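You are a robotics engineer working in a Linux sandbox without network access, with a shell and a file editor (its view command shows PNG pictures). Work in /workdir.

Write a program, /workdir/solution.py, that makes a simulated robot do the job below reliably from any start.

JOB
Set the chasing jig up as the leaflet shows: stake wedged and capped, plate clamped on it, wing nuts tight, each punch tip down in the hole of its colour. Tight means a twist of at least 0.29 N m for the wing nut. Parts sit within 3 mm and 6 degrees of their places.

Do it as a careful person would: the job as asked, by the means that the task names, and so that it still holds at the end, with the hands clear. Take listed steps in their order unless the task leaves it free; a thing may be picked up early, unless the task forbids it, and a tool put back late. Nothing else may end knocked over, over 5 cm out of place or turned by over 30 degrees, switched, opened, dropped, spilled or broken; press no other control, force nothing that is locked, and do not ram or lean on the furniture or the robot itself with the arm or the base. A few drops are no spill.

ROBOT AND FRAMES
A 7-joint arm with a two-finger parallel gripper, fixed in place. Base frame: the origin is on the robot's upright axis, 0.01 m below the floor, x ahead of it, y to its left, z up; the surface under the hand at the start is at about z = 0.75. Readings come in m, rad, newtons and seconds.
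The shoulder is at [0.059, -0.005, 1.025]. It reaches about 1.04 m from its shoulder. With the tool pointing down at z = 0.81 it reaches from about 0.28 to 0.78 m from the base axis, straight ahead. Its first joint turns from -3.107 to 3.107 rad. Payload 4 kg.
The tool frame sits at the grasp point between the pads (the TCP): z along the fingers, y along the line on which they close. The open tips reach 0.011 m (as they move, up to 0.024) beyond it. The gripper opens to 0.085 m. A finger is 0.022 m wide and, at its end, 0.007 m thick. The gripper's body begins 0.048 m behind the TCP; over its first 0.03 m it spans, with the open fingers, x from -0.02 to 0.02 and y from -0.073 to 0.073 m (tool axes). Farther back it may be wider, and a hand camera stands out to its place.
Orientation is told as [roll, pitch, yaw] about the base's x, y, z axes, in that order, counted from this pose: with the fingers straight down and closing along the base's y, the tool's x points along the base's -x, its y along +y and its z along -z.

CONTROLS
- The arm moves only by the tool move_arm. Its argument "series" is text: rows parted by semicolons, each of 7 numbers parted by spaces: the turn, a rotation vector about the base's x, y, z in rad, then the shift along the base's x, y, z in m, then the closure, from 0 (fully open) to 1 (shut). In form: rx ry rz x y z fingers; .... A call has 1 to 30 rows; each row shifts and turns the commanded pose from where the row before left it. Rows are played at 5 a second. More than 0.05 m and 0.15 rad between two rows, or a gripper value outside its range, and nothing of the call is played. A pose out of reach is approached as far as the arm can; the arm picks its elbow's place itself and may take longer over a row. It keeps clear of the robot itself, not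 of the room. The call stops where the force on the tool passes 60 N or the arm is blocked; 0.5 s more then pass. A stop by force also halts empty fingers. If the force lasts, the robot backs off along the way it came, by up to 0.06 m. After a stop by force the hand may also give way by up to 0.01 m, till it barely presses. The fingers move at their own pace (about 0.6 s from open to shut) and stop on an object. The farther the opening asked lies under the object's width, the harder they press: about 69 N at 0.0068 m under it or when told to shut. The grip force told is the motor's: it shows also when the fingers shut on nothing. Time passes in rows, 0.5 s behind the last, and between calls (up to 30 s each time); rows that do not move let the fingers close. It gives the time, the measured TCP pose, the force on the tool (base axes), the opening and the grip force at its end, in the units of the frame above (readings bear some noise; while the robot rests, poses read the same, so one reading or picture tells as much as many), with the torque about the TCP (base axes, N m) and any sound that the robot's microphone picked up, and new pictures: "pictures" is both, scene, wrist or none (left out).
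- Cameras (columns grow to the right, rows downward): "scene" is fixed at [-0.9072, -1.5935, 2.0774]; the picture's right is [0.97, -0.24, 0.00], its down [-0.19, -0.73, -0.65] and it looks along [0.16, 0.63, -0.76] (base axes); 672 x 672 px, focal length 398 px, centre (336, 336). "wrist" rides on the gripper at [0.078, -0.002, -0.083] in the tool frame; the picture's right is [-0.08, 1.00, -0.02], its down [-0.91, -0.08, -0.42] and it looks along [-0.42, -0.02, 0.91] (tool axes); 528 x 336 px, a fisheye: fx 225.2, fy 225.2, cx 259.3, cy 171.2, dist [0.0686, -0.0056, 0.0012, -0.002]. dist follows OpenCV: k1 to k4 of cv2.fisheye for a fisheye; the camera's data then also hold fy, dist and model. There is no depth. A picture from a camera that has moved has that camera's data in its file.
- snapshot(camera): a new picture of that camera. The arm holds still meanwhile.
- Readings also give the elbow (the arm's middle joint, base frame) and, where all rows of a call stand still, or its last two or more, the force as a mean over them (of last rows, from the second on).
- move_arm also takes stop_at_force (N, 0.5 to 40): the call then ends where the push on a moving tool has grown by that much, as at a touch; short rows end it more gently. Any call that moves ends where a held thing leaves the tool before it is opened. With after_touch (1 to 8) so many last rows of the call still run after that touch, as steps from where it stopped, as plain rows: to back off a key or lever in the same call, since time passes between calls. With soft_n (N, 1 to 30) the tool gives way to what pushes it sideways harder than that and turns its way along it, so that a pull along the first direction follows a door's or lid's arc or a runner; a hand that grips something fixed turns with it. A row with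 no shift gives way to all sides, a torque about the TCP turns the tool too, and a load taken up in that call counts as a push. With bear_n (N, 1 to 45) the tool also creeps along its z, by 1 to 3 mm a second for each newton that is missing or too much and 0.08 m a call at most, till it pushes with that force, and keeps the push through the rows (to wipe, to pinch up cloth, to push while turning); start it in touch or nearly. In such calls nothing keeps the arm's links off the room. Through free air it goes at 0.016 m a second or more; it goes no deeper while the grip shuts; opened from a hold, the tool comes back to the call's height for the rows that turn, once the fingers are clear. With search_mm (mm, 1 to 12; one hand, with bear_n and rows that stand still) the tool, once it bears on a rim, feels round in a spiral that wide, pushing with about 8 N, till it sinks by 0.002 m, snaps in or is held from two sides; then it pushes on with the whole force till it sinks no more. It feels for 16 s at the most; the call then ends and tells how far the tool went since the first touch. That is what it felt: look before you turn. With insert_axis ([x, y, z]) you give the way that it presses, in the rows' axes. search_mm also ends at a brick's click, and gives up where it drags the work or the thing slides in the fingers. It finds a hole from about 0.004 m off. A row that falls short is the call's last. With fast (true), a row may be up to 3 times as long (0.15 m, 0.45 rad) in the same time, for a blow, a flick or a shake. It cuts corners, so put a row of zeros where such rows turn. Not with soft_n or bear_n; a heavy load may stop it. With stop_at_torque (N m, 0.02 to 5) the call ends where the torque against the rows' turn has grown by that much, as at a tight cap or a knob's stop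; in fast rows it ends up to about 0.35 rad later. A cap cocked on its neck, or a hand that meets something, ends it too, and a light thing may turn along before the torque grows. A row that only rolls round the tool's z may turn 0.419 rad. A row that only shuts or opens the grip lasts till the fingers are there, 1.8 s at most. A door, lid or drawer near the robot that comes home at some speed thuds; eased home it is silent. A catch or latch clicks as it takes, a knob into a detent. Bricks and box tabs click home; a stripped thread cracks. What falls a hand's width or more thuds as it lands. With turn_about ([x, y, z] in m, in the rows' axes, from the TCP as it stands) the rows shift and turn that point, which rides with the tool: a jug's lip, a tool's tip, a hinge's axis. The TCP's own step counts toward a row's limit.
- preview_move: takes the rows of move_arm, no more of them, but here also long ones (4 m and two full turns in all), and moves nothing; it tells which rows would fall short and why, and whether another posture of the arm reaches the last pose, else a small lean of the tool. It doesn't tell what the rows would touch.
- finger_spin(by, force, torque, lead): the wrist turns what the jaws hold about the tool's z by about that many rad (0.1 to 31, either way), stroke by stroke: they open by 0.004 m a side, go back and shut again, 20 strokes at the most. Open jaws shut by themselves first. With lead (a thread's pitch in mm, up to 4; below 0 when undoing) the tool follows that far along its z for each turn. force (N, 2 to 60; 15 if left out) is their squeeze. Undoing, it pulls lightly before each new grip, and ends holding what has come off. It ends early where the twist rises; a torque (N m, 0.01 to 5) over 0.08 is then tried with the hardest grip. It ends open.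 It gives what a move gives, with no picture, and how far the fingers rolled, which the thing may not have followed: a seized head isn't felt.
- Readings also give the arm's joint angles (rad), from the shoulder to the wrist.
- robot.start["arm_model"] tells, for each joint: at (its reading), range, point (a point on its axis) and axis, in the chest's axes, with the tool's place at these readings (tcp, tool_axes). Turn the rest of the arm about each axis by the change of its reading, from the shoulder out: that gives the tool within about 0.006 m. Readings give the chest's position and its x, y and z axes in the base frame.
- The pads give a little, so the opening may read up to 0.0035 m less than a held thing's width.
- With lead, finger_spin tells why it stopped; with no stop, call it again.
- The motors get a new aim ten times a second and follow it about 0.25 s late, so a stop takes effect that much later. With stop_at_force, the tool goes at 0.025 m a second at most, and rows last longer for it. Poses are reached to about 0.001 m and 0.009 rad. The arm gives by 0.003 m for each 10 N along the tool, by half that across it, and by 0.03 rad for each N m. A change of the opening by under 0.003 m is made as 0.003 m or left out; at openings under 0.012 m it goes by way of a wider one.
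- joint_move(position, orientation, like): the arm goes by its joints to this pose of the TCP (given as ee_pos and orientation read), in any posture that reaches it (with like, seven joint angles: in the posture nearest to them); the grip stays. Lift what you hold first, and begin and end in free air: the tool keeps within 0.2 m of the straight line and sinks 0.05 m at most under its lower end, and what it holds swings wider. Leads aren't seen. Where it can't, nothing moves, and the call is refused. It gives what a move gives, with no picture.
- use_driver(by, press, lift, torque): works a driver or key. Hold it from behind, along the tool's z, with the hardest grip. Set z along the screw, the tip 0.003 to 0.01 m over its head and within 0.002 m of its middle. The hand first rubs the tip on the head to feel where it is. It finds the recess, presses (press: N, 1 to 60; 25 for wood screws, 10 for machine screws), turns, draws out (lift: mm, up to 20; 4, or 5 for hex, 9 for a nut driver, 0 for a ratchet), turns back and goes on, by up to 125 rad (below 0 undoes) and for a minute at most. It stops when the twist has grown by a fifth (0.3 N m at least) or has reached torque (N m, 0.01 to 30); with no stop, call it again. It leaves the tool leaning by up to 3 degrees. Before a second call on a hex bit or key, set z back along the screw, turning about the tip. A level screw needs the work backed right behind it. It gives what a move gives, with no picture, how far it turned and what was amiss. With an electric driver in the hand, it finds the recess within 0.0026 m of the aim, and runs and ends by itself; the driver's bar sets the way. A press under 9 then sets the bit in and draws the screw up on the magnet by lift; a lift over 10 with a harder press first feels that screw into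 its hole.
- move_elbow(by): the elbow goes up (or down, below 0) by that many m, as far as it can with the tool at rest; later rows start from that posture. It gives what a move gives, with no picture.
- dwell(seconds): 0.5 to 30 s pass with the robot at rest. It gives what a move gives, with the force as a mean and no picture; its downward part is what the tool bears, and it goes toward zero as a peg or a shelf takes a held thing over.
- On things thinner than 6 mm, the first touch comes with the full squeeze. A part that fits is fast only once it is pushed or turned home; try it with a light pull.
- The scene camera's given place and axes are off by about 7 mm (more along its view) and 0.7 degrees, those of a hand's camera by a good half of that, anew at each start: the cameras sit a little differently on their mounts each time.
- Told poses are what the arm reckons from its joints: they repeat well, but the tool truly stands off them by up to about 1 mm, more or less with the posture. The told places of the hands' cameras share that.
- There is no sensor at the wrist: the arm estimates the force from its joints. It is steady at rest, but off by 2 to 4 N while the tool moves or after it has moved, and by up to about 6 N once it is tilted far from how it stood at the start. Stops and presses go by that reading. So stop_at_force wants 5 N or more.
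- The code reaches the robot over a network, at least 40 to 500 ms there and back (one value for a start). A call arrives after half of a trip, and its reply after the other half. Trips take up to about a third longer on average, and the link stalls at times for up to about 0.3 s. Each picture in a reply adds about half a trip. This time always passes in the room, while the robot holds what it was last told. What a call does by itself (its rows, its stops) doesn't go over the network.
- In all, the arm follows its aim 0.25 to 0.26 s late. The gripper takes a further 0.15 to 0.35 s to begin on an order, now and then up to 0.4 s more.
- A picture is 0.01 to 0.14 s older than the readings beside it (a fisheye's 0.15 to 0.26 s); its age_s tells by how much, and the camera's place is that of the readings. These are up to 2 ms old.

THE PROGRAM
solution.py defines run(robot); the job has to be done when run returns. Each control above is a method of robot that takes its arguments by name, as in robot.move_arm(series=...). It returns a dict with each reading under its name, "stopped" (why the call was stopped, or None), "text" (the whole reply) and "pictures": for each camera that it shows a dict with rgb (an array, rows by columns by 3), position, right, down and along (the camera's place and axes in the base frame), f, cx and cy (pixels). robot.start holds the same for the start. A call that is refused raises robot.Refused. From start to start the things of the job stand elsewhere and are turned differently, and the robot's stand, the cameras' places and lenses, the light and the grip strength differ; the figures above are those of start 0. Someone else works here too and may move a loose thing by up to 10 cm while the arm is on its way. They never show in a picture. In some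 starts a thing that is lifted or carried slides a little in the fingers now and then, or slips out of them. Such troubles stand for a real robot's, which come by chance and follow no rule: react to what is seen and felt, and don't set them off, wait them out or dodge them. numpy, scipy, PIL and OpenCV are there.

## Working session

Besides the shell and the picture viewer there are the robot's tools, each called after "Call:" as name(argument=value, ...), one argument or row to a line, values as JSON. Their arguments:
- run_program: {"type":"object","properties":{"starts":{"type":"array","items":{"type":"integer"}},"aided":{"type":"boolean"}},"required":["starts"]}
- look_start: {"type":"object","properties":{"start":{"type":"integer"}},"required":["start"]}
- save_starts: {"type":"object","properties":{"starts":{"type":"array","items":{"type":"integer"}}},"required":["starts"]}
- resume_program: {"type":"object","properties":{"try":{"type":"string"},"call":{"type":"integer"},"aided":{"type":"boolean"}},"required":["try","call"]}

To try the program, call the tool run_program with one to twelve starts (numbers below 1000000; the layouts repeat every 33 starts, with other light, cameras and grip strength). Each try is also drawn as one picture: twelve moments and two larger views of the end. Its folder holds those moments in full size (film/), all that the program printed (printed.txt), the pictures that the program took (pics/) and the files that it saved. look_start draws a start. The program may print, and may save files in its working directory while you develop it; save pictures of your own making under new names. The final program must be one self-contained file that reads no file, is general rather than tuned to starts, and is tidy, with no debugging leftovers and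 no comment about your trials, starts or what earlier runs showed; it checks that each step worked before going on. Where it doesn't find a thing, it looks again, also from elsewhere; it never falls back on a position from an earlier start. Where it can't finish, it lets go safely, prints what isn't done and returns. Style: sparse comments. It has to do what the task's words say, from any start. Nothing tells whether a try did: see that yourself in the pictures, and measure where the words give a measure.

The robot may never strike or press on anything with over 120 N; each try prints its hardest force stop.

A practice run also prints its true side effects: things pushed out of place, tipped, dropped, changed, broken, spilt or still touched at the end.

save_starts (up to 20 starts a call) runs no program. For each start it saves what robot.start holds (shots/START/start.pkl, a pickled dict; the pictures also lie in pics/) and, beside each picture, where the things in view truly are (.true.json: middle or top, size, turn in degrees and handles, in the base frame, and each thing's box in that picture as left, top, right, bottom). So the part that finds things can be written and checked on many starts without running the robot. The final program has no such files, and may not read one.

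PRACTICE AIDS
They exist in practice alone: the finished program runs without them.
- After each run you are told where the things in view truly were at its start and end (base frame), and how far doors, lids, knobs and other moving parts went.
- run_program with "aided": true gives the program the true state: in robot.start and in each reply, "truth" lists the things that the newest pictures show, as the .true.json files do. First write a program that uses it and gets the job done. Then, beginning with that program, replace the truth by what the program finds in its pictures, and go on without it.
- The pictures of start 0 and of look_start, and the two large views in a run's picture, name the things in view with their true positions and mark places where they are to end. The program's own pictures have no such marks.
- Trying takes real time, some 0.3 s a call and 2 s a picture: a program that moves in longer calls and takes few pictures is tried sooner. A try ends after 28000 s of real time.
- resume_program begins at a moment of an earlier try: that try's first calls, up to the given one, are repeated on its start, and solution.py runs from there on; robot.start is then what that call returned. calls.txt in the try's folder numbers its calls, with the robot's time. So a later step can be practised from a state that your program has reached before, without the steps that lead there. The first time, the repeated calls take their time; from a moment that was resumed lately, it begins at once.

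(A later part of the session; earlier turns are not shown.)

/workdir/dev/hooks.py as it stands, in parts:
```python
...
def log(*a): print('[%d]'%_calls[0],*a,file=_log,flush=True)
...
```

Call:
run_program(
  starts=[1,3,5,7],
  aided=true,
)

```text
start 1: the program ran to its end; ended at 1765 s after 812 calls; force stops 2, the hardest at 60 N; side effects: none; picture: runs/029_start1/film.png
truly, at the start (base frame, m): round steel stake middle [0.479, 0.55, 0.78], turned -40.0 degrees; pale wedge middle [0.284, 0.725, 0.753], turned 74.0 degrees; fish scale plate middle [0.181, 0.516, 0.752], turned 113.0 degrees; clamp dog middle [0.521, -0.011, 0.748], turned -169.0 degrees; clamp dog middle [0.628, -0.033, 0.748], turned 28.0 degrees; clamp dog middle [0.6, 0.12, 0.748], turned -87.0 degrees; red banded punch middle [0.72, 0.108, 0.796], turned -13.0 degrees; yellow banded punch middle [0.675, 0.178, 0.796], turned -138.0 degrees; green banded punch middle [0.697, 0.143, 0.796], turned -20.0 degrees; blue banded punch middle [0.652, 0.214, 0.796], turned 7.0 degrees; wing nut middle [0.862, 0.11, 0.75], turned -87.0 degrees; wing nut middle [0.553, 0.065, 0.75], turned 147.0 degrees
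truly, at the end (base frame, m): fish scale plate middle [0.404, 0.344, 0.863], turned -145.0 degrees; red banded punch middle [0.72, 0.108, 0.796], turned -13.0 degrees; wing nut middle [0.641, -0.023, 0.75], turned 36.0 degrees; punch stand middle [0.686, 0.161, 0.768], turned -57.0 degrees; chasing beater middle [0.894, 0.255, 0.761], turned 2.0 degrees

start 3: the program ran to its end; ended at 2099 s after 956 calls; force stops 0; side effects: none; picture: runs/029_start3/film.png
truly, at the start (base frame, m): round steel stake middle [0.29, 0.79, 0.773], turned -105.0 degrees; pale wedge middle [-0.003, 0.619, 0.744], turned -30.0 degrees; leather cap middle [-0.045, 0.682, 0.743], turned -77.0 degrees; fish scale plate middle [0.093, 0.487, 0.743], turned 122.0 degrees; clamp dog middle [0.556, 0.093, 0.739], turned -113.0 degrees; clamp dog middle [0.632, 0.329, 0.739], turned -33.0 degrees; clamp dog middle [0.54, -0.017, 0.739], turned 21.0 degrees; red banded punch middle [0.623, 0.184, 0.79], turned -175.0 degrees; yellow banded punch middle [0.558, 0.248, 0.79], turned 27.0 degrees; green banded punch middle [0.525, 0.279, 0.79], turned -68.0 degrees; blue banded punch middle [0.59, 0.216, 0.79], turned 40.0 degrees; wing nut middle [0.333, 0.107, 0.742], turned 140.0 degrees; wing nut middle [0.694, 0.229, 0.742], turned -6.0 degrees
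truly, at the end (base frame, m): pale wedge middle [0.288, 0.361, 0.791], turned -44.0 degrees; fish scale plate middle [0.301, 0.375, 0.863], turned -119.0 degrees; clamp dog middle [0.371, 0.447, 0.879], turned 46.0 degrees; red banded punch middle [0.385, 0.219, 0.809], turned 168.0 degrees; yellow banded punch middle [0.418, 0.254, 0.809], turned -14.0 degrees; green banded punch middle [0.525, 0.28, 0.79], turned -68.0 degrees; blue banded punch middle [0.59, 0.216, 0.79], turned 40.0 degrees; punch stand middle [0.574, 0.232, 0.76], turned -44.0 degrees; chasing beater middle [0.857, 0.312, 0.753], turned 9.0 degrees; leaflet middle [0.551, 0.621, 0.859], turned -37.0 degrees

start 5: the program ran to its end; ended at 445 s after 164 calls; force stops 0; side effects: none; picture: runs/029_start5/film.png
truly, at the start (base frame, m): round steel stake middle [0.671, 0.032, 0.787], turned -174.0 degrees; pale wedge middle [0.545, 0.389, 0.758], turned 12.0 degrees; leather cap middle [0.474, 0.321, 0.757], turned 59.0 degrees; fish scale plate middle [0.685, 0.311, 0.757], turned 123.0 degrees; clamp dog middle [0.352, -0.507, 0.752], turned -13.0 degrees; clamp dog middle [0.239, -0.485, 0.752], turned -17.0 degrees; clamp dog middle [0.554, -0.373, 0.752], turned 75.0 degrees; red banded punch middle [0.423, -0.325, 0.803], turned 160.0 degrees; yellow banded punch middle [0.416, -0.37, 0.803], turned -105.0 degrees; green banded punch middle [0.409, -0.414, 0.803], turned 89.0 degrees; blue banded punch middle [0.431, -0.281, 0.803], turned 100.0 degrees; wing nut middle [0.179, -0.401, 0.756], turned 170.0 degrees; wing nut middle [0.35, -0.246, 0.756], turned -91.0 degrees; wing nut middle [0.312, -0.317, 0.756], turned 52.0 degrees; stake keeper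 middle [0.569, 0.13, 0.768], turned -78.0 degrees; leaflet middle [0.795, -0.135, 0.89], turned -105.0 degrees
truly, at the end (base frame, m): round steel stake middle [0.664, -0.04, 0.768], turned -175.0 degrees; pale wedge middle [0.545, 0.389, 0.758], turned 12.0 degrees; leather cap middle [0.474, 0.321, 0.757], turned 59.0 degrees; fish scale plate middle [0.685, 0.311, 0.757], turned 123.0 degrees; clamp dog middle [0.352, -0.507, 0.752], turned -13.0 degrees; clamp dog middle [0.239, -0.485, 0.752], turned -17.0 degrees; clamp dog middle [0.554, -0.373, 0.752], turned 75.0 degrees; red banded punch middle [0.423, -0.325, 0.803], turned 160.0 degrees; yellow banded punch middle [0.416, -0.37, 0.803], turned -105.0 degrees; green banded punch middle [0.409, -0.414, 0.803], turned 89.0 degrees; blue banded punch middle [0.431, -0.281, 0.803], turned 100.0 degrees; wing nut middle [0.179, -0.401, 0.756], turned 170.0 degrees; wing nut middle [0.35, -0.246, 0.756], turned -91.0 degrees; wing nut middle [0.312, -0.317, 0.756], turned 52.0 degrees; punch stand middle [0.42, -0.348, 0.774], turned -99.0 degrees

start 7: the program ran to its end; ended at 2290 s after 1013 calls; force stops 0; side effects: none; picture: runs/029_start7/film.png
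truly, at the start (base frame, m): round steel stake middle [0.347, 0.692, 0.774], turned -51.0 degrees; pale wedge middle [0.054, 0.598, 0.745], turned 134.0 degrees; leather cap middle [0.146, 0.696, 0.744], turned -23.0 degrees; fish scale plate middle [0.196, 0.46, 0.744], turned -21.0 degrees; clamp dog middle [0.225, 0.251, 0.739], turned 96.0 degrees; clamp dog middle [0.5, 0.058, 0.739], turned 14.0 degrees; clamp dog middle [0.546, -0.19, 0.739], turned -116.0 degrees; red banded punch middle [0.663, 0.033, 0.792], turned -158.0 degrees; yellow banded punch middle [0.691, -0.004, 0.792], turned 76.0 degrees; wing nut middle [0.388, -0.001, 0.742], turned 148.0 degrees; wing nut middle [0.338, 0.094, 0.742], turned 141.0 degrees; stake keeper middle [0.313, 0.582, 0.755], turned -52.0 degrees
truly, at the end (base frame, m): round steel stake middle [0.366, 0.299, 0.809], turned -55.0 degrees; pale wedge middle [0.35, 0.287, 0.793], turned -54.0 degrees; leather cap middle [0.367, 0.299, 0.846], turned 13.0 degrees; fish scale plate middle [0.366, 0.3, 0.865], turned 18.0 degrees; clamp dog middle [0.449, 0.358, 0.881], turned 35.0 degrees; red banded punch middle [0.663, 0.033, 0.792], turned -158.0 degrees; yellow banded punch middle [0.691, -0.004, 0.792], turned 76.0 degrees; green banded punch middle [0.608, 0.107, 0.792], turned 170.0 degrees; blue banded punch middle [0.635, 0.07, 0.792], turned 178.0 degrees; wing nut middle [0.45, 0.358, 0.897], turned 39.0 degrees; punch stand middle [0.649, 0.051, 0.761], turned -53.0 degrees; chasing beater middle [0.847, 0.137, 0.756], turned 12.0 degrees; leaflet middle [0.627, 0.46, 0.868], turned -45.0 degrees
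```

```bash
cd /workdir; cat > dev/sum.sh <<'EOF'
#!/bin/bash
# sum.sh RUNNUMBER : troubles and last step of each start
for d in /workdir/runs/$(printf %03d $1)_start*; do echo "## $(basename $d): $(grep ===== $d/log.txt | tail -1 | cut -c1-70)"; grep -E "TROUBLE|DROPPED|SLID|searched|Error|again${2:+|$2}" $d/log.txt | cut -c1-150 | head -${3:-14}; done
EOF
chmod +x dev/sum.sh; dev/sum.sh 29
```

```text
## 029_start1:     save_state(job,i); log('=====',name,'t',job.arm.reply['time'],'cpu
[102]    SLID | err [-2.  -2.1 -1.9] yaw 0.6 tilt 1 
[188]    SLID | err [-0.6 -1.1  0. ] yaw 0.3 tilt 1 
[232]    SLID | err [ 0.1  0.1 -0.7] yaw 0.0 tilt 0 
[268] TROUBLE the way was not free
[282] TROUBLE the wing nut was not gripped
[284] TROUBLE the wing nut is not where it was
[287] again wing nut 0.85 | err [-1.4  0.5 -0.1] yaw -0.8 tilt 121 
[311] TROUBLE the wing nut is not where it was
[314] again wing nut 0.88 | err [-0.5 -0.5 -0.6] yaw 0.2 tilt 0 
[336] TROUBLE the wing nut is not where it was
[339] again wing nut 0.91 | err [-0.1 -0.6 -0.6] yaw -0.5 tilt 0 
[585] TROUBLE the wing nut was not gripped
[587] TROUBLE the wing nut is not where it was
[590] again wing nut 0.94 | err [ 0.4 -0.1 -0.1] yaw 4.9 tilt 121 
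## 029_start3:     save_state(job,i); log('=====',name,'t',job.arm.reply['time'],'cpu
[56]    SLID | err [-0.4  1.  -3.6] yaw -0.2 tilt 0 
[124] TROUBLE the way was not free
[127] TROUBLE the way was not free
[196]    SLID | err [ 0.2  0.5 -0.9] yaw -0.5 tilt 0 
[218]    SLID | err [-0.2  0.6 -0.7] yaw -0.3 tilt 0 
[242]    SLID | err [-0.5  0.5 -7. ] yaw 2.2 tilt 15 
[248] TROUBLE the wing nut is not where it was
[251] again wing nut 0.98 | err [ 0.1 -0.1  0.2] yaw 0.3 tilt 0 
[383] TROUBLE the way was not free
[407] TROUBLE the way was not free
[431]    SLID | err [ 0.5  0.5 -1.5] yaw -1.9 tilt 0 
[449]    SLID | err [-0.7  0.7 -4.3] yaw -0.1 tilt 5 
[544] TROUBLE the way was not free
[561] TROUBLE the wing nut was not gripped
## 029_start5:     save_state(job,i); log('=====',name,'t',job.arm.reply['time'],'cpu
[38] TROUBLE the stake is not where it was
[79] TROUBLE no stake was found
[96] TROUBLE no stake was found
[113] TROUBLE no stake was found
[130] TROUBLE no stake was found
[147] TROUBLE no stake was found
[164] TROUBLE no stake was found
## 029_start7:     save_state(job,i); log('=====',name,'t',job.arm.reply['time'],'cpu
[135] TROUBLE the way was not free
[154] TROUBLE the way was not free
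[212] TROUBLE the dog was not gripped
[217] TROUBLE the dog is not where it was
[220] again dog 1.12 | err [-0.1 -0.2  0.8] yaw 1.6 tilt 0 
[233] TROUBLE the dog was not gripped
[238] TROUBLE the dog is not where it was
[241] again dog 1.16 | err [0.5 0.3 0.8] yaw -0.8 tilt 0 
[292] TROUBLE the dog is not where it was
[295] again dog 1.2 | err [-0.   0.2  0.8] yaw -0.3 tilt 0 
[326]    SLID | err [-0.2  1.6  2.3] yaw -0.5 tilt 0 
[332] searched 2.0 [0.1 2.4 2. ] [-1.8  1.1  0.8]
[339] searched 2.0 [-1.1  2.   2. ] [-1.9  0.1 10.6]
[346] searched 2.1 [-0.4  1.2  2.1] [-1.4  0.3  1. ]
```

```bash
cd /workdir && sed -i 's/grep ===== /grep "] =====" /' dev/sum.sh; head -5 runs/029_start5/log.txt; for s in 1 3 7; do grep "] =====" runs/029_start$s/log.txt | sed -E 's/.*===== (.*) t ([0-9]+).* cpu (.*)/\1:\2/' | tr '\n' ' '; echo; done; grep -h REFUSED runs/029*/trace.txt | cut -d' ' -f2- | sort | uniq -c; grep -h "stopped=" runs/029*/trace.txt | grep -v "changed by as\|torque grew" | sed -E 's/.*stopped=(stopped in row [0-9]+: )?//; s/ee_pos.*//' | cut -c1-110| sort | uniq -c; sed -n '/wing nut 1 on/,$p' runs/029_start1/log.txt | grep -v "stroke 3.1 True\|jig shift\|plan wing nut inf\|\] ref" | cut -c1-150 | head -50
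```

```text
[34] jig [ 0.4472 -0.0418  0.7465] -14.43197913767119 1.0523002912781023 8 16
[34] ===== stake t 75.4 cpu 21
[38] inspect stake 0.02 | err [ 5.  69.5 17.1] yaw -2.3 tilt 75 
[38] TROUBLE the stake is not where it was
[79] TROUBLE no stake was found
stake:82 wedge in:156 wedge home:246 cap:260 plate on:299 plate centred:346 dog 1:376 dog 2:415 dog 3:460 wing nut 1 on:506 wing nut 1 tight:776 wing nut 2 on:951 wing nut 2 tight:1005 wing nut 3 on:1166 
stake:77 wedge in:157 wedge home:206 cap:229 plate on:273 plate centred:322 dog 1:349 dog 2:390 dog 3:436 wing nut 1 on:481 wing nut 1 tight:593 wing nut 2 on:733 wing nut 2 tight:968 wing nut 3 on:1110 wing nut 3 tight:1423 punch 1:1560 punch 2:1611 
stake:80 wedge in:162 wedge home:217 cap:240 plate on:282 plate centred:407 dog 1:443 dog 2:596 dog 3:647 wing nut 1 on:855 wing nut 1 tight:1064 wing nut 2 on:1225 wing nut 2 tight:1379 wing nut 3 on:1512 wing nut 3 tight:1631 punch 1:1778 
     10 joint_move REFUSED it found no way there; nothing moved
      3 it sank and bears again, or is held from two sides; the commanded pose is now the measured one 
      2 the force on the tool passed its limit at 60 N (the readings are from after the stop); the commanded pose is n
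      2 the held thing left the tool; the commanded pose is now the measured one 
[238] ===== wing nut 1 on t 506.2 cpu 29
[243] inspect wing nut 0.83 | err [-0.1 -0.9 -0. ] yaw 1.0 tilt 90 
[245]   slant | err [-0.3 -0.4 -0. ] yaw 1.4 tilt 90  roll -2
[245]   detour righted 8.47
[245]   detour crosswise 2.12
[250] hover wing nut 0.64 [-0.2 -0.4  0. ] | err [-0.4 -0.8 -0. ] yaw -0.0 tilt 90 
[253] gripped wing nut 0.3 89.5 lean 0
[259] reseat wing nut 0.73 0.75 [ 0.1 -0.5 -1.1] [-0.  -1.9  0.1] | err [-0.8 -0.6 -0.6] yaw -0.6 tilt 90  gap 0.0
[260] set down -0.1
[264] inspect wing nut 1.04 | err [-1.2 -0.7 -0.1] yaw 2.3 tilt 90 
[266]   slant | err [-1.  -0.6 -0.1] yaw 2.2 tilt 90  roll -10
[266]   detour righted 2.89
[268] TROUBLE the way was not free
[270] inspect wing nut 0.97 | err [-1.1 -0.7 -0.1] yaw 0.4 tilt 90 
[272]   slant | err [-0.8 -0.6 -0.1] yaw -0.3 tilt 90  roll -17
[272]   detour righted 4.19
[277] hover wing nut 1.03 [-0.9  2.  -0. ] | err [-1.7  1.4 -0.1] yaw 5.5 tilt 90 
[280] gripped wing nut -11.0 0.2 lean 30
[282] TROUBLE the wing nut was not gripped
[284] inspect wing nut 0.18 | err [-9.6 -6.7 -0.1] yaw -42.0 tilt 121 
[284] TROUBLE the wing nut is not where it was
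[287] again wing nut 0.85 | err [-1.4  0.5 -0.1] yaw -0.8 tilt 121 
[289] inspect wing nut 0.72 | err [-1.1  0.6 -0.1] yaw -1.9 tilt 121 
[291]   slant | err [-1.1  0.5 -0.1] yaw -1.7 tilt 121  roll 1
[291]   detour righted 4.33
[296] hover wing nut 0.9 [-0.4 -0.1 -0. ] | err [-1.5  0.5 -0.1] yaw -0.7 tilt 121 
[299] gripped wing nut 0.3 89.5 lean 50
[305] reseat wing nut 0.74 0.76 [ 0.2  0.5 -0.3] [ 0.  -2.8 -0.1] | err [-1.6 -0.8 -0.1] yaw 2.0 tilt 31  gap -0.5
[306] set down 2.9
[311] inspect wing nut 0.2 | err [ 3.1 10.1  2.4] yaw 39.8 tilt 0 
[311] TROUBLE the wing nut is not where it was
[314] again wing nut 0.88 | err [-0.5 -0.5 -0.6] yaw 0.2 tilt 0 
[316] inspect wing nut 1.02 | err [-1.2 -0.4 -0. ] yaw -0.3 tilt 90 
[318]   slant | err [-1.4 -0.1 -0. ] yaw -1.1 tilt 90  roll -1
[318]   detour righted 3.2
[322] hover wing nut 0.92 [-1.2 -2.5 -0. ] | err [-2.6 -2.6 -0. ] yaw 0.4 tilt 90 
[325] gripped wing nut 0.3 90.6 lean 20
[331] reseat wing nut 0.58 0.57 [ -1.3   2.5 -15.2] [ 0.1  6.7 -0.2] | err [-0.9 -0.8 -2.7] yaw -0.6 tilt 16  gap 0.0
[332] set down -0.3
[336] inspect wing nut 0.26 | err [-2.1  3.   0.7] yaw 0.2 tilt 0 
[336] TROUBLE the wing nut is not where it was
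[339] again wing nut 0.91 | err [-0.1 -0.6 -0.6] yaw -0.5 tilt 0 
[341] inspect wing nut 1.04 | err [ 0.4 -0.  -0.6] yaw -0.2 tilt 0 
[341] plan wing nut 0.0
[344] hover wing nut 1.11 [-0.6  0.   0. ] | err [-0.2  0.  -0.6] yaw -1.0 tilt 0 
[346] gripped wing nut 0.3 90.6 lean 0
[352] reseat wing nut 0.67 0.69 [ 0.5 -0.2 -0.6] [-0.   2.6 -0. ] | err [-1.  -0.8  0.4] yaw 0.6 tilt 0  gap 0.0
[355] pressed -0.9 [-0.2 -0.  -0.9] [-3.6 -0.9  3. ]
[359] on stud 0.63 [0.  0.  7.8] | err [ 0.5 -1.2  0.1] yaw 0.2 tilt 0 
[359] ===== wing nut 1 tight t 776.4 cpu 47
```

```bash
cd /workdir && ls && wc -l src/*.py dev/*.py dev/*.sh && cat src/a_geom.py src/b_parts.py
```

```text
__pycache__
dev
pics
runs
shots
solution.py
src
start0
tab.py
   183 src/a_geom.py
   133 src/b_parts.py
   206 src/c_pictures.py
   108 src/d_see.py
   174 src/e_arm.py
   110 src/f_bench.py
   157 src/g_plan.py
   165 src/h_look.py
   222 src/i_handle.py
   218 src/j_job.py
    61 dev/base0.py
    14 dev/e1.py
    19 dev/e10.py
    14 dev/e11.py
    14 dev/e12.py
    21 dev/e2.py
    33 dev/e3.py
    34 dev/e4.py
    26 dev/e5.py
    12 dev/e6.py
    10 dev/e7.py
     8 dev/e8.py
     7 dev/e9.py
     6 dev/ecommon.py
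    37 dev/fitjig.py
    19 dev/fitjig2.py
    37 dev/fitjig3.py
    30 dev/fitparts.py
    67 dev/hooks.py
    35 dev/leaffit.py
     8 dev/mock.py
    17 dev/mont.py
    15 dev/o.py
     5 dev/o2.py
    13 dev/ov.py
    12 dev/param.py
    18 dev/plantest.py
    12 dev/rep.py
     4 dev/show.py
     8 dev/st.py
    14 dev/stock.py
    12 dev/tab2.py
    22 dev/tri.py
    70 dev/util.py
     2 dev/d.sh
     3 dev/exp.sh
     4 dev/res.sh
     3 dev/sum.sh
     3 dev/tr.sh
  2425 total
"""Sets up the chasing jig: stake, wedge, cap, plate, dogs, wing nuts, punches.

Everything is found with the wrist camera by fitting shape models to its pictures.
Lengths are in metres; shapes are written in millimetres at scale 1.
"""
import collections
import contextlib
import functools
import itertools

import cv2
import numpy as np
from scipy import ndimage
from scipy.spatial import ConvexHull
from scipy.spatial.transform import Rotation

MM = 0.001
DEG = np.pi / 180
EX, EY, EZ = np.eye(3)
TOOL_DOWN = np.diag([-1.0, 1.0, -1.0])


# ---------------------------------------------------------------- poses

def rot(vector):
    return cv2.Rodrigues(np.asarray(vector, float))[0]


def rotvec(matrix):
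    return Rotation.from_matrix(matrix[:3, :3]).as_rotvec()


def pose(p=(0, 0, 0), R=np.eye(3)):
    T = np.eye(4)
    T[:3, :3], T[:3, 3] = R, p
    return T


def flat(p, yaw=0.0):
    return pose(p, rot(EZ * yaw))


def inv(T):
    return pose(-T[:3, :3].T @ T[:3, 3], T[:3, :3].T)


def apply(T, points):
    return np.asarray(points, float) @ T[:3, :3].T + T[:3, 3]


def shifted(T, by):
    return pose(T[:3, 3] + by, T[:3, :3])


def turned(T, vector, about):
    R = rot(vector)
    return pose(about + R @ (T[:3, 3] - about), R @ T[:3, :3])


def yaw_of(T):
    return np.arctan2(T[1, 0], T[0, 0])


def heading(angle):
    return np.array([np.cos(angle), np.sin(angle), 0.0])


def bearing(v):
    return np.arctan2(v[1], v[0])


def wrap(angle, period=2 * np.pi):
    return (angle + period / 2) % period - period / 2


def norm(v):
    return np.linalg.norm(v, axis=-1)


def unit(v):
    return v / (norm(v)[..., None] + 1e-12)


def hand(yaw, pitch=0.0, roll=0.0):
    """Tool axes with the camera looking along yaw; pitch swings the fingers that way."""
    return rot(EZ * yaw) @ rot(EX * roll) @ rot(-EY * pitch) @ TOOL_DOWN


# ---------------------------------------------------------------- shapes

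def circle(radius, x=0.0, y=0.0, n=24):
    a = (np.arange(n) + 0.5) * 2 * np.pi / n
    return np.c_[np.cos(a), np.sin(a)] * radius / np.cos(np.pi / n) + [x, y]


def rect(x0, x1, y0, y1):
    return np.array([[x0, y0], [x1, y0], [x1, y1], [x0, y1]], float)


def lifted(outline, z):
    return np.c_[outline, np.broadcast_to(z, len(outline))]


class Shape:
    """Convex solids, and points on their edges with the faces that meet there."""

    def __init__(self, step, mm):
        self.step, self.mm, self.rows, self.corners, self.planes = step, mm, [], [], []

    def edge(self, a, b, face1, face2, smooth=False):
        n = max(1, int(round(norm(b - a) / self.step)))
        for t in (np.arange(n) + 0.5) / n:
            self.rows.append(np.r_[(a + t * (b - a)) * self.mm, unit(b - a), face1, face2, smooth])

    def solid(self, corners):
        self.corners.append(corners * self.mm)
        self.planes.append(np.unique(ConvexHull(corners * self.mm).equations.round(7), axis=0))

    def prism(self, outline, z0, z1, T=np.eye(4), smooth=False, foot=True, top=True):
        low, high = apply(T, lifted(outline, z0)), apply(T, lifted(outline, z1))
        up = T[:3, 2]
        sides = unit(np.cross(low - np.roll(low, 1, axis=0), up))
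        for i in range(len(low)):
            if top:
                self.edge(high[i - 1], high[i], sides[i], up, smooth)
            if foot:
                self.edge(low[i - 1], low[i], sides[i], -up, smooth)
            self.edge(low[i - 1], high[i - 1], sides[i - 1], sides[i], smooth)
        self.solid(np.vstack([low, high]))

    def mark(self, outline, z, T=np.eye(4)):
        loop = apply(T, lifted(outline, z))
        for i in range(len(loop)):
            self.edge(loop[i - 1], loop[i], T[:3, 2], T[:3, 2])

    def finish(self):
        rows = np.array(self.rows)
        self.points, self.tangents, self.face1, self.face2 = np.split(rows[:, :12], 4, axis=1)
        self.smooth = rows[:, 12] > 0

    def contains(self, points):
        return np.any([(points @ planes[:, :3].T + planes[:, 3] < 0).all(axis=1) for planes in self.planes], axis=0)

    def hides(self, points, eye):
        hidden = np.zeros(len(points), bool)
        for planes in self.planes:
            depth = points @ planes[:, :3].T + planes[:, 3] + 0.2 * MM
            rate = (eye - points) @ planes[:, :3].T
            t = -depth / np.where(np.abs(rate) < 1e-12, 1e-12, rate)
            enter = np.where(rate < 0, t, 0).max(axis=1)
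            leave = np.where(rate >= 0, t, 1).min(axis=1)
            hidden |= enter < leave
        return hidden

    def visible(self, eye):
        to_eye = unit(eye - self.points)
        a, b = (to_eye * self.face1).sum(1), (to_eye * self.face2).sum(1)
        outline = a * b < 0
        index = np.flatnonzero(outline | (~self.smooth & (np.minimum(a, b) > 0.12)))
        index = index[~self.hides(self.points[index], eye)]
        return index, outline[index]


def finger_outlines(gap):
    """Outlines (y, z in mm, tool frame) and half widths of the links of one finger."""
    a = np.arctan2(37, 44) - np.arcsin((gap / MM / 2 - 5.7) / 57.5)
    c, s = np.cos(a), np.sin(a)
    y, tip = gap / MM / 2, 44 * c + 37 * s - 33
    ky, kz = 30.6 + 31.5 * c + 3.7 * s, -83.5 + 31.5 * s - 3.7 * c
    return [
        ([(y, tip), (y + 7.5, tip), (y + 7.5, tip - 38), (y, tip - 38)], 11),
        ([(y + 7, tip - 4), (y + 14, tip - 20), (y + 14, tip - 45), (y + 7, tip - 45)], 8),
        ([(y + 1, tip - 39), (y + 14, tip - 38), (y + 30, tip - 46), (ky + 7, kz + 3),
          (ky + 5, kz - 6), (30, -90), (7, -78)], 19.5),
    ]


def gripper_solids(gap):
    solids = [np.array(list(itertools.product((-30, 30), (-38, 38), (-63, -75)))) * MM]
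    for outline, half in finger_outlines(gap):
        for side in (-1, 1):
            solids.append(np.array([(x, side * y, z) for y, z in outline for x in (-half, half)]) * MM)
    return solids


# ---------------------------------------------------------------- models

ORIGIN = UP = (0, 0, 0)
FRONT = pose(R=np.array([[0, 0, -1], [-1, 0, 0], [0, 1, 0]]))
SIDE = pose(R=rot(EX * np.pi / 2))
POSTS = [flat(ORIGIN, k * 120 * DEG) for k in range(3)]
HOLES = [(-50.6 + 44.7 * k, -158.3) for k in range(4)]
BOARD_TOP, BLOCK_TOP, RACK_TOP, POST_TOP, STUD_TOP = 23.1, 82.4, 71.9, 131.1, 154.5
BLOCK, STUD, SLOT_FLOOR = 38.9, 95.3, 44


def draw_jig(shape):
    shape.prism(rect(-96.7, 134.8, -184.1, 130.1), 0, BOARD_TOP)
    shape.prism(rect(-BLOCK, BLOCK, -BLOCK, BLOCK), BOARD_TOP, BLOCK_TOP)
    shape.mark(rect(-9.8, 9.8, -11.8, 11.8), BLOCK_TOP)
    shape.mark(rect(-6.2, 6.2, SLOT_FLOOR, 60.4), BLOCK, FRONT)
    post = np.array([(82.2, BOARD_TOP), (118.1, BOARD_TOP), (118.1, POST_TOP), (84.6, POST_TOP), (82.2, 126)])
    for T in POSTS:
        shape.prism(post, -12.3, 12.3, T @ SIDE)
        shape.prism(circle(3.1, STUD, n=12), POST_TOP, STUD_TOP, T, smooth=True, foot=False)
    shape.prism(rect(-69.4, 102.7, -175.5, -141.1), BOARD_TOP, RACK_TOP)
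    for x, y in HOLES:
        shape.mark(circle(14.2, x, y, 16), RACK_TOP)
        shape.mark(circle(6.8, x, y, 12), RACK_TOP)
    for x, y in rect(-83, 121, -170, 116):
        shape.solid(np.vstack([lifted(circle(9, x, y, 6), z) for z in (BOARD_TOP, BOARD_TOP + 7)]))


def draw_stake(shape):
    shape.prism(circle(24, n=36), 50.4, 73.2, smooth=True)
    shape.prism(rect(-9.8, 9.8, -11.6, 11.6), 0, 50.4, top=False)
    for yaw in (0, np.pi):
        shape.mark(rect(-6.5, 6.5, 10.8, 29.2), 9.8, flat(ORIGIN, yaw) @ FRONT)


def draw_wedge(shape):
    shape.prism(np.array([(-60.5, 0), (60.5, 0), (60.5, 9.8), (-60.5, 19.2)]), -5.8, 5.8, SIDE)


def draw_cap(shape):
    shape.prism(circle(28.2, n=48), 0, 16.3, smooth=True)


def draw_plate(shape):
    shape.prism(circle(79.2, n=64), 17, 18.4, smooth=True)
    shape.solid(np.vstack([lifted(circle(52), 0), lifted(circle(76), 17)]))


def draw_dog(shape):
    half = [(-25.7, 4.6), (-15.3, 10.5), (22.9, 10.5)]
    shape.prism(np.array([(x, -y) for x, y in half] + half[::-1]), 0, 9.8)
    shape.mark(circle(4.2, n=14), 9.8)
    shape.mark(circle(2.6, 15.3, n=10), 9.8)


def draw_nut(shape):
    shape.prism(circle(7.4), 0, 10.6, smooth=True)
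    wing = np.array([(6.8, 2.8), (13, 5.5), (18.4, 10.2), (19.2, 14), (18.7, 18.3), (16, 19.8), (11.8, 19), (6.8, 10.6)])
    for yaw in (0, np.pi):
        shape.prism(wing, -1.7, 1.7, flat(ORIGIN, yaw) @ FRONT, smooth=True)


def draw_punch(shape):
    shape.prism(circle(5.9), 0, 94.5, smooth=True, foot=False)


def draw_stand(shape):
    shape.prism(rect(-89.5, 89.5, -29, 29), 0, 50.5)


def draw_keeper(shape):
    shape.prism(rect(-38.5, 38.5, -38.5, 38.5), 0, 38)


class Kind:
    """A kind of thing. Each rest is a tilt that it can lie at, and the turn after which it looks the same."""

    def __init__(self, name, draw, step, rests):
        self.name, self.draw, self.step, self.tilts = name, draw, step, rests

    def resize(self, scale):
        self.mm = scale * MM
        self.shape = Shape(self.step, self.mm)
        self.draw(self.shape)
        self.shape.finish()
        self.corners = np.vstack(self.shape.corners)
        self.hull = np.vstack([self.corners, self.shape.points[::3]])
        self.middle = (self.corners.min(axis=0) + self.corners.max(axis=0)) / 2
        self.radius = norm(self.corners - self.middle).max()
        self.rests = [(resting(self, rot(np.array(tilt) * DEG)), period * DEG) for tilt, period in self.tilts]


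def resting(kind, R, spot=ORIGIN):
    """The pose of a thing with these axes that touches the level of a spot, with its middle above it."""
    return pose(spot - np.r_[(R @ kind.middle)[:2], (kind.corners @ R[2]).min()], R)


JIG = Kind("jig", draw_jig, 6, [])
STAKE = Kind("stake", draw_stake, 2, [(UP, 0)])
WEDGE = Kind("wedge", draw_wedge, 3, [(UP, 360)])
CAP = Kind("cap", draw_cap, 3, [(UP, 0)])
PLATE = Kind("plate", draw_plate, 6, [(UP, 0)])
DOG = Kind("dog", draw_dog, 2, [(UP, 360)])
NUT = Kind("wing nut", draw_nut, 1.5, [(UP, 180), ((0, 90, 0), 360)])
PUNCH = Kind("punch", draw_punch, 2, [(UP, 0)])
STAND = Kind("punch stand", draw_stand, 6, [(UP, 180)])
KEEPER = Kind("keeper", draw_keeper, 6, [(UP, 90)])
KINDS = [JIG, STAKE, WEDGE, CAP, PLATE, DOG, NUT, PUNCH, STAND, KEEPER]


class Thing:
    def __init__(self, kind, T):
        self.kind, self.T, self.moves = kind, T, 0

    @property
    def middle(self):
        return apply(self.T, self.kind.middle)

    def solids(self):
        return [apply(self.T, corners) for corners in self.kind.shape.corners]


def unhidden(things):
    """A test for which points an eye sees past these things."""
    def keep(points, eye):
        seen = np.ones(len(points), bool)
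        for thing in things:
            back = inv(thing.T)
            seen &= ~thing.kind.shape.hides(apply(back, points), apply(back, eye))
        return seen
    return keep
```

```bash
cd /workdir && cat src/c_pictures.py src/d_see.py
```

```text
# ---------------------------------------------------------------- pictures

def sample(image, uv):
    """Bilinear samples of an image at an array of pixel positions."""
    spots = uv.reshape(-1, 2).astype(np.float32)
    grid = np.vstack([spots, np.zeros((1024 - len(spots) % 1024, 2), np.float32)]).reshape(-1, 1024, 2)
    values = cv2.remap(image, grid, None, cv2.INTER_LINEAR)
    return values.reshape(-1, *image.shape[2:])[:len(spots)].reshape(uv.shape[:-1] + image.shape[2:])


def disc(radius):
    return cv2.getStructuringElement(cv2.MORPH_ELLIPSE, (2 * radius + 1,) * 2)


def chroma(rgb):
    """Log ratios red/green and blue/green."""
    logs = np.log(np.asarray(rgb, np.float32) + 4)
    return logs[..., ::2] - logs[..., 1:2]


def edge_field(rgb):
    """Per pixel, the direction of the edge as a doubled angle from the first axis; clear edges have length 1."""
    image = cv2.GaussianBlur(np.dstack([np.log(rgb[..., 1] + 4), 2 * chroma(rgb)]), (0, 0), 0.7)
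    dx, dy = np.gradient(image, axis=(0, 1))
    tensor = np.dstack([(dy * dy - dx * dx).sum(2), (-2 * dx * dy).sum(2), (dx * dx + dy * dy).sum(2)])
    tensor = cv2.GaussianBlur(tensor, (0, 0), 0.7)
    return tensor[..., :2] / (tensor[..., 2:] + 0.003)


class Optics:
    """What all views share: the correction (shift, turn) of the camera's told place, and the table top's chroma."""

    def __init__(self):
        self.mount, self.green = np.zeros(6), np.zeros(2)


class View:
    """A picture of the wrist camera."""

    def __init__(self, picture, tool, gap, optics):
        u, _, vt = np.linalg.svd(np.array([picture["right"], picture["down"], picture["along"]]).T)
        self.told = pose(picture["position"], u @ vt)
        self.tool, self.gap, self.optics = tool, gap, optics
        self.focal = np.array([picture["f"], picture["fy"]])
        self.centre = np.array([picture["cx"], picture["cy"]]) - 0.5
        self.lens = np.r_[np.asarray(picture["dist"])[::-1], 1.0]
        self.rgb = np.asarray(picture["rgb"], np.float32)

    def camera(self, mount=None):
        mount = self.optics.mount if mount is None else mount
        return self.told @ pose(mount[:3], rot(mount[3:6]))

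    @property
    def eye(self):
        return self.camera()[:3, 3]

    def project(self, points, mount=None):
        q = apply(inv(self.camera(mount)), points)
        r = np.hypot(q[..., 0], q[..., 1]) + 1e-12
        angle = np.minimum(np.arctan2(r, q[..., 2]), 1.5)
        return q[..., :2] * (angle * np.polyval(self.lens, angle ** 2) / r)[..., None] * self.focal + self.centre

    def rays(self, uv):
        m = (np.asarray(uv, float) - self.centre) / self.focal
        angle = radius = np.minimum(norm(m), 1.45)
        for _ in range(8):
            angle = radius / np.polyval(self.lens, angle ** 2)
        local = np.concatenate([unit(m) * np.sin(angle)[..., None], np.cos(angle)[..., None]], axis=-1)
        return local @ self.camera()[:3, :3].T

    def on_level(self, uv, z):
        rays, eye = self.rays(uv), self.eye
        return eye + rays * ((z - eye[2]) / np.minimum(rays[..., 2], -1e-3))[..., None]

    def cover(self, solids, grow=0):
        """Mask of the pixels that these convex solids cover."""
        mask = np.zeros(self.rgb.shape[:2], np.uint8)
        camera = self.camera()
        steps = np.linspace(0, 1, 8, endpoint=False)[:, None]
        for corners in solids:
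            q = apply(inv(camera), corners)
            if q[:, 2].max() < 0.01:
                continue
            q[:, 2] = np.maximum(q[:, 2], 0.003)
            rim = q[cv2.convexHull((q[:, :2] / q[:, 2:]).astype(np.float32), returnPoints=False)[:, 0]]
            loop = rim[:, None] + steps * (np.roll(rim, -1, axis=0) - rim)[:, None]
            uv = self.project(apply(camera, loop.reshape(-1, 3)))
            cv2.fillPoly(mask, [np.round(uv * 8).astype(np.int32)], 1, shift=3)
        if grow:
            mask = cv2.dilate(mask, disc(grow))
        return mask > 0

    def clear(self):
        rows, cols = np.indices(self.rgb.shape[:2])
        clear = np.hypot(cols - self.centre[0], rows - self.centre[1]) < 254
        clear[:2] = clear[-2:] = clear[:, :2] = clear[:, -2:] = False
        fingers = [apply(self.tool, s) for s in gripper_solids(self.gap)]
        return (clear & ~self.cover(fingers, 3 if self.optics.mount.any() else 16)).astype(np.float32)

    def edges(self):
        return edge_field(self.rgb)

    def table_colour(self):
        """The chroma of the greenest of the large even areas."""
        rgb = cv2.blur(self.rgb, (5, 5))
        colours = chroma(rgb[(self.clear > 0) & (rgb.max(axis=2) < 200)])[::7]
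        colour = np.median(colours[colours[:, 0] < np.percentile(colours[:, 0], 12)], axis=0)
        for _ in range(5):
            colour = np.average(colours, axis=0, weights=(norm(colours - colour) < 0.07) + 1e-9)
        return colour

    def oddness(self):
        """How unlike the table top each pixel is; the top itself stays under about 1."""
        rgb = cv2.GaussianBlur(self.rgb, (0, 0), 0.8)
        tint, light = norm(chroma(rgb) - self.optics.green), np.log(rgb[..., 1] + 4)
        plain = (tint < 0.07) * self.clear + np.float32(1e-4)
        usual = cv2.blur(light * plain, (41, 41)) / cv2.blur(plain, (41, 41))
        return np.minimum(np.hypot(tint / 0.08, (light - usual) / 0.4) + (rgb.min(axis=2) > 210), 4).astype(np.float32)

    def foreign(self, uv):
        return np.clip(sample(self.oddness, uv) - 0.75, 0, 1)

    def trace(self, shape, T, keep=None, mount=None):
        """A shape's visible edge points: their indices, which are outline, their pixels and directions."""
        eye = self.camera(mount)[:3, 3]
        index, outline = shape.visible(apply(np.linalg.inv(T), eye))
        points = apply(T, shape.points[index])
        uv = self.project(points, mount)
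        along = unit(self.project(apply(T, shape.points[index] + shape.tangents[index] * 1e-4), mount) - uv)
        use = (sample(self.clear, uv) > 0.99) & (keep(points, eye) if keep else True)
        return index[use], outline[use], uv[use], along[use]

    def find_edges(self, uv, along, reach):
        """For model edge pixels: the picture's edge nearby, its normal and a weight."""
        normal = along[:, ::-1] * [1, -1]
        offsets = np.arange(-reach - 1, reach + 1.01, 0.5)
        spots = uv[:, None] + offsets[:, None] * normal[:, None]
        profile = sum(sample(self.rgb, spots + k * along[:, None]) for k in (-1, 0, 1)) / 3
        slope = norm(ndimage.gaussian_filter1d(profile, 1.3, axis=1, order=1, mode="nearest")) * 2
        left, middle, right = slope[:, :-2], slope[:, 1:-1], slope[:, 2:]
        offsets = offsets[1:-1]
        merit = np.sqrt(middle) * ((middle >= left) & (middle > right)) * np.exp(-(offsets / reach) ** 2)
        best = np.arange(len(uv)), merit.argmax(axis=1)
        bend = np.minimum(left[best] - 2 * middle[best] + right[best], -1e-6)
        offset = offsets[best[1]] + np.clip(0.25 * (left[best] - right[best]) / bend, -0.5, 0.5)
        weight = np.clip((middle[best] - 2) / 8, 0, 1) * (merit[best] > 0)
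        found = uv + offset[:, None] * normal
        return found, normal, weight * (sample(self.clear, found) > 0.99)


class Fit:
    """Robust least squares of a shape's edges against the edges in some views.

    `place(x)` gives the shape's pose for parameters x, and `spread` how far each is expected to lie
    from its first value. With `calibrate`, the last six parameters are the camera mount.
    """

    def __init__(self, shape, views, place, first, spread, reaches, keep=None, calibrate=False):
        def errors(x):
            T, mount = place(x), x[-6:] if calibrate else None
            return np.concatenate([((view.project(apply(T, points), mount) - found) * normal).sum(1)
                                   for view, points, found, normal, _ in matches])

        first, spread = np.array(first, float), np.array(spread, float)
        self.x, self.quality = first, 0.0
        for reach in reaches:
            matches = []
            for view in views:
                index, _, uv, along = view.trace(shape, place(self.x), keep, self.x[-6:] if calibrate else None)
                if len(index) > 5:
                    matches.append((view, shape.points[index], *view.find_edges(uv, along, reach)))
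            if not matches:
                break
            strength, misfit = np.concatenate([m[4] for m in matches]), errors(self.x)
            J = np.array([errors(self.x + d) - misfit for d in np.diag(spread * 1e-4)]).T * 1e4
            step = np.zeros(len(first))
            for tolerance in np.array([1.0, 0.5, 0.3, 0.25]) * reach:
                weight = strength / (1 + ((misfit + J @ step) / tolerance) ** 2) ** 2
                H = J.T @ (J * weight[:, None]) + np.eye(len(first))
                step = -np.linalg.solve(H, J.T @ (weight * misfit) + (self.x - first) / spread)
            self.x = self.x + step * spread
            self.quality = np.mean((np.abs(misfit + J @ step) < 0.8) & (strength > 0.1))
        self.T = place(self.x)


def agreement(shape, T, views, keep=None):
    """How well the views show a shape: edge support, contrast with the table top, and warmth of its colour."""
    support, weights, contrast, warmth = [], [], [], []
    for view in views:
        index, outline, uv, along = view.trace(shape, T, keep)
        angle = 2 * np.arctan2(along[:, 0], along[:, 1])
        support.extend((sample(view.edges, uv) * np.c_[np.cos(angle), np.sin(angle)]).sum(1))
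        weights.extend(np.where(outline, 1, 0.4))
        normal = along[:, ::-1] * [1, -1]
        bulge = view.project(apply(T, shape.points[index] + (shape.face1 + shape.face2)[index] * 1e-4)) - uv
        out = (2.5 * normal * np.sign((bulge * normal).sum(1))[:, None])[outline]
        contrast.extend(view.foreign(uv[outline] - out) - view.foreign(uv[outline] + 1.4 * out))
        warmth.extend(chroma(sample(view.rgb, uv[outline] - out)) - view.optics.green)
    if len(contrast) < 10:
        return 0.0, 0.0, np.zeros(2)
    return np.average(support, weights=weights), np.mean(contrast), np.median(warmth, axis=0)


# ---------------------------------------------------------------- finding things

CELL = 2 * MM


def level_grid(centre, half, cell):
    steps = np.arange(-round(half / cell), round(half / cell) + 1) * cell
    return centre + steps[:, None, None] * EX + steps[None, :, None] * EY


def peaks(score, size, floor):
    spots = np.argwhere((score == ndimage.maximum_filter(score, size)) & (score > floor))
    return spots[np.argsort(-score[tuple(spots.T)])]


def fill(image, corners, value):
    """Paints the hull of some (row, column) positions."""
    cv2.fillConvexPoly(image, cv2.convexHull(np.round(corners[:, 1::-1] * 16).astype(np.int32)), value, shift=4)


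def sized_pose(x):
    return flat(x[:3], x[3]) @ np.diag([x[4], x[4], x[4], 1])


def jig_guesses(view, table):
    """Jig poses (x, y, z, yaw, scale) that put the rack on four dark holes in a row."""
    grid = level_grid(np.r_[view.eye[:2], table + RACK_TOP * MM], 0.42, 1.5 * MM)
    uv = view.project(grid)
    light = np.log(cv2.GaussianBlur(sample(view.rgb, uv).max(axis=2), (0, 0), 1.2) + 10)
    around = [np.roll(light, step, (0, 1)) for step in np.round(circle(7, n=10)).astype(int)]
    score = (np.min(around, axis=0) - light) * (sample(view.clear, uv) > 0.99)
    holes = grid[tuple(peaks(score, 13, 0.25)[:25].T)]
    for a, b in itertools.permutations(holes, 2):
        scale = norm(b - a) / ((HOLES[3][0] - HOLES[0][0]) * MM)
        if 0.8 < scale < 1.3 and all(norm(holes - a - (b - a) * t).min() < 0.005 for t in (1 / 3, 2 / 3)):
            T = flat(a, bearing(b - a))
            yield np.r_[apply(T, -np.r_[HOLES[0], RACK_TOP] * MM * scale), yaw_of(T), scale]


def features(view, uv):
    return np.dstack([edge_field(sample(view.rgb, uv)), view.foreign(uv)])


def top_view(views, grid, known, layers=features):
    """Layers on a level grid, blended from the views past the known things, and how well each cell was seen."""
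    total, weights = np.zeros(grid.shape, np.float32), np.zeros(grid.shape[:2], np.float32)
    solids = [solid for thing in known for solid in thing.solids()]
    for view in views:
        reach = 1.3 * (view.eye[2] - grid[0, 0, 2])
        rows = np.flatnonzero(np.abs(grid[:, 0, 0] - view.eye[0]) < reach)
        cols = np.flatnonzero(np.abs(grid[0, :, 1] - view.eye[1]) < reach)
        if min(len(rows), len(cols)) < 5:
            continue
        near = np.s_[rows[0]:rows[-1] + 1, cols[0]:cols[-1] + 1]
        uv, rays = view.project(grid[near]), view.eye - grid[near]
        weight = sample(view.clear * ~view.cover(solids, 1), uv) * (0.3 / norm(rays)) ** 4 * unit(rays)[..., 2] ** 6
        total[near] += weight[..., None] * layers(view, uv)
        weights[near] += weight
    return total / (weights[..., None] + 1e-3), weights


def template(kind, T, size):
    """What `top_view` would show of a thing near the origin."""
    index, _ = kind.shape.visible(apply(inv(T), 2 * EZ))
    spots = np.round(apply(T, kind.shape.points[index])[:, :2] / CELL).astype(int) + size
    angles = 2 * bearing(T[:3, :3] @ kind.shape.tangents[index].T)
    image = np.zeros((2 * size + 1, 2 * size + 1, 3), np.float32)
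    np.add.at(image, tuple(spots.T), np.c_[np.cos(angles), np.sin(angles), 0 * angles] / len(index))
    inside = np.zeros(image.shape[:2], np.uint8)
    for corners in kind.shape.corners:
        fill(inside, apply(T, corners) / CELL + size, 1)
    ring = cv2.dilate(inside, disc(3)) - inside
    image[..., 2] = (inside / inside.sum() - ring / ring.sum()) / 2
    return image


def guesses(kind, views, centre, half, known, allowed, count):
    """Likely poses of a thing that rests at the height of `centre`: for each way it can lie, a few spots and turns."""
    size = int(kind.radius / CELL) + 5
    grid = level_grid(centre, half + size * CELL, CELL)
    for rest, period in kind.rests:
        index, _ = kind.shape.visible(apply(inv(rest), 2 * EZ))
        seen, _ = top_view(views, grid + EZ * np.median(apply(rest, kind.shape.points[index])[:, 2]), known)
        yaws = np.linspace(0, period, int(period * min(size / 3, 10)) + 1, endpoint=False)
        patterns = [template(kind, flat(ORIGIN, yaw) @ rest, size) for yaw in yaws]
        spots = peaks(functools.reduce(np.maximum, (cv2.matchTemplate(seen, p, cv2.TM_CCORR) for p in patterns)), size, 0.28)
        for i, j in np.maximum(spots[allowed(grid[tuple(spots.T + size)])][:count] - 5, 0):
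            window = seen[i:i + 2 * size + 11, j:j + 2 * size + 11]
            scores = np.array([cv2.matchTemplate(window, p, cv2.TM_CCORR) for p in patterns])
            floor = 0.8 * scores.max()
            while scores.max() > floor:
                k, di, dj = np.unravel_index(scores.argmax(), scores.shape)
                scores[abs(wrap(yaws - yaws[k], period or 1)) < 35 * DEG] = 0
                yield flat(grid[i + di + size, j + dj + size], yaws[k]) @ rest


def settle(kind, T, views, keep, reaches=(5, 3, 2, 2)):
    """The best fitting pose near T for a thing that keeps its tilt and its height; a lying one may roll."""
    middle, rolls = apply(T, kind.middle), kind in (NUT, STAKE) and abs(T[2, 2]) < 0.5
    return Fit(kind.shape, views, lambda x: shifted(turned(T @ flat(ORIGIN, x[4]), EZ * x[3], middle), x[:3]),
               np.zeros(5), [0.005, 0.005, 0.0001, 0.2, 0.1 if rolls else 1e-6], reaches, keep).T


def best_views(views, point, count=3):
    clear = [view for view in views if sample(view.clear, view.project(point[None]))[0] > 0.99]
    return sorted(clear, key=lambda view: norm(view.eye - point))[:count]
```

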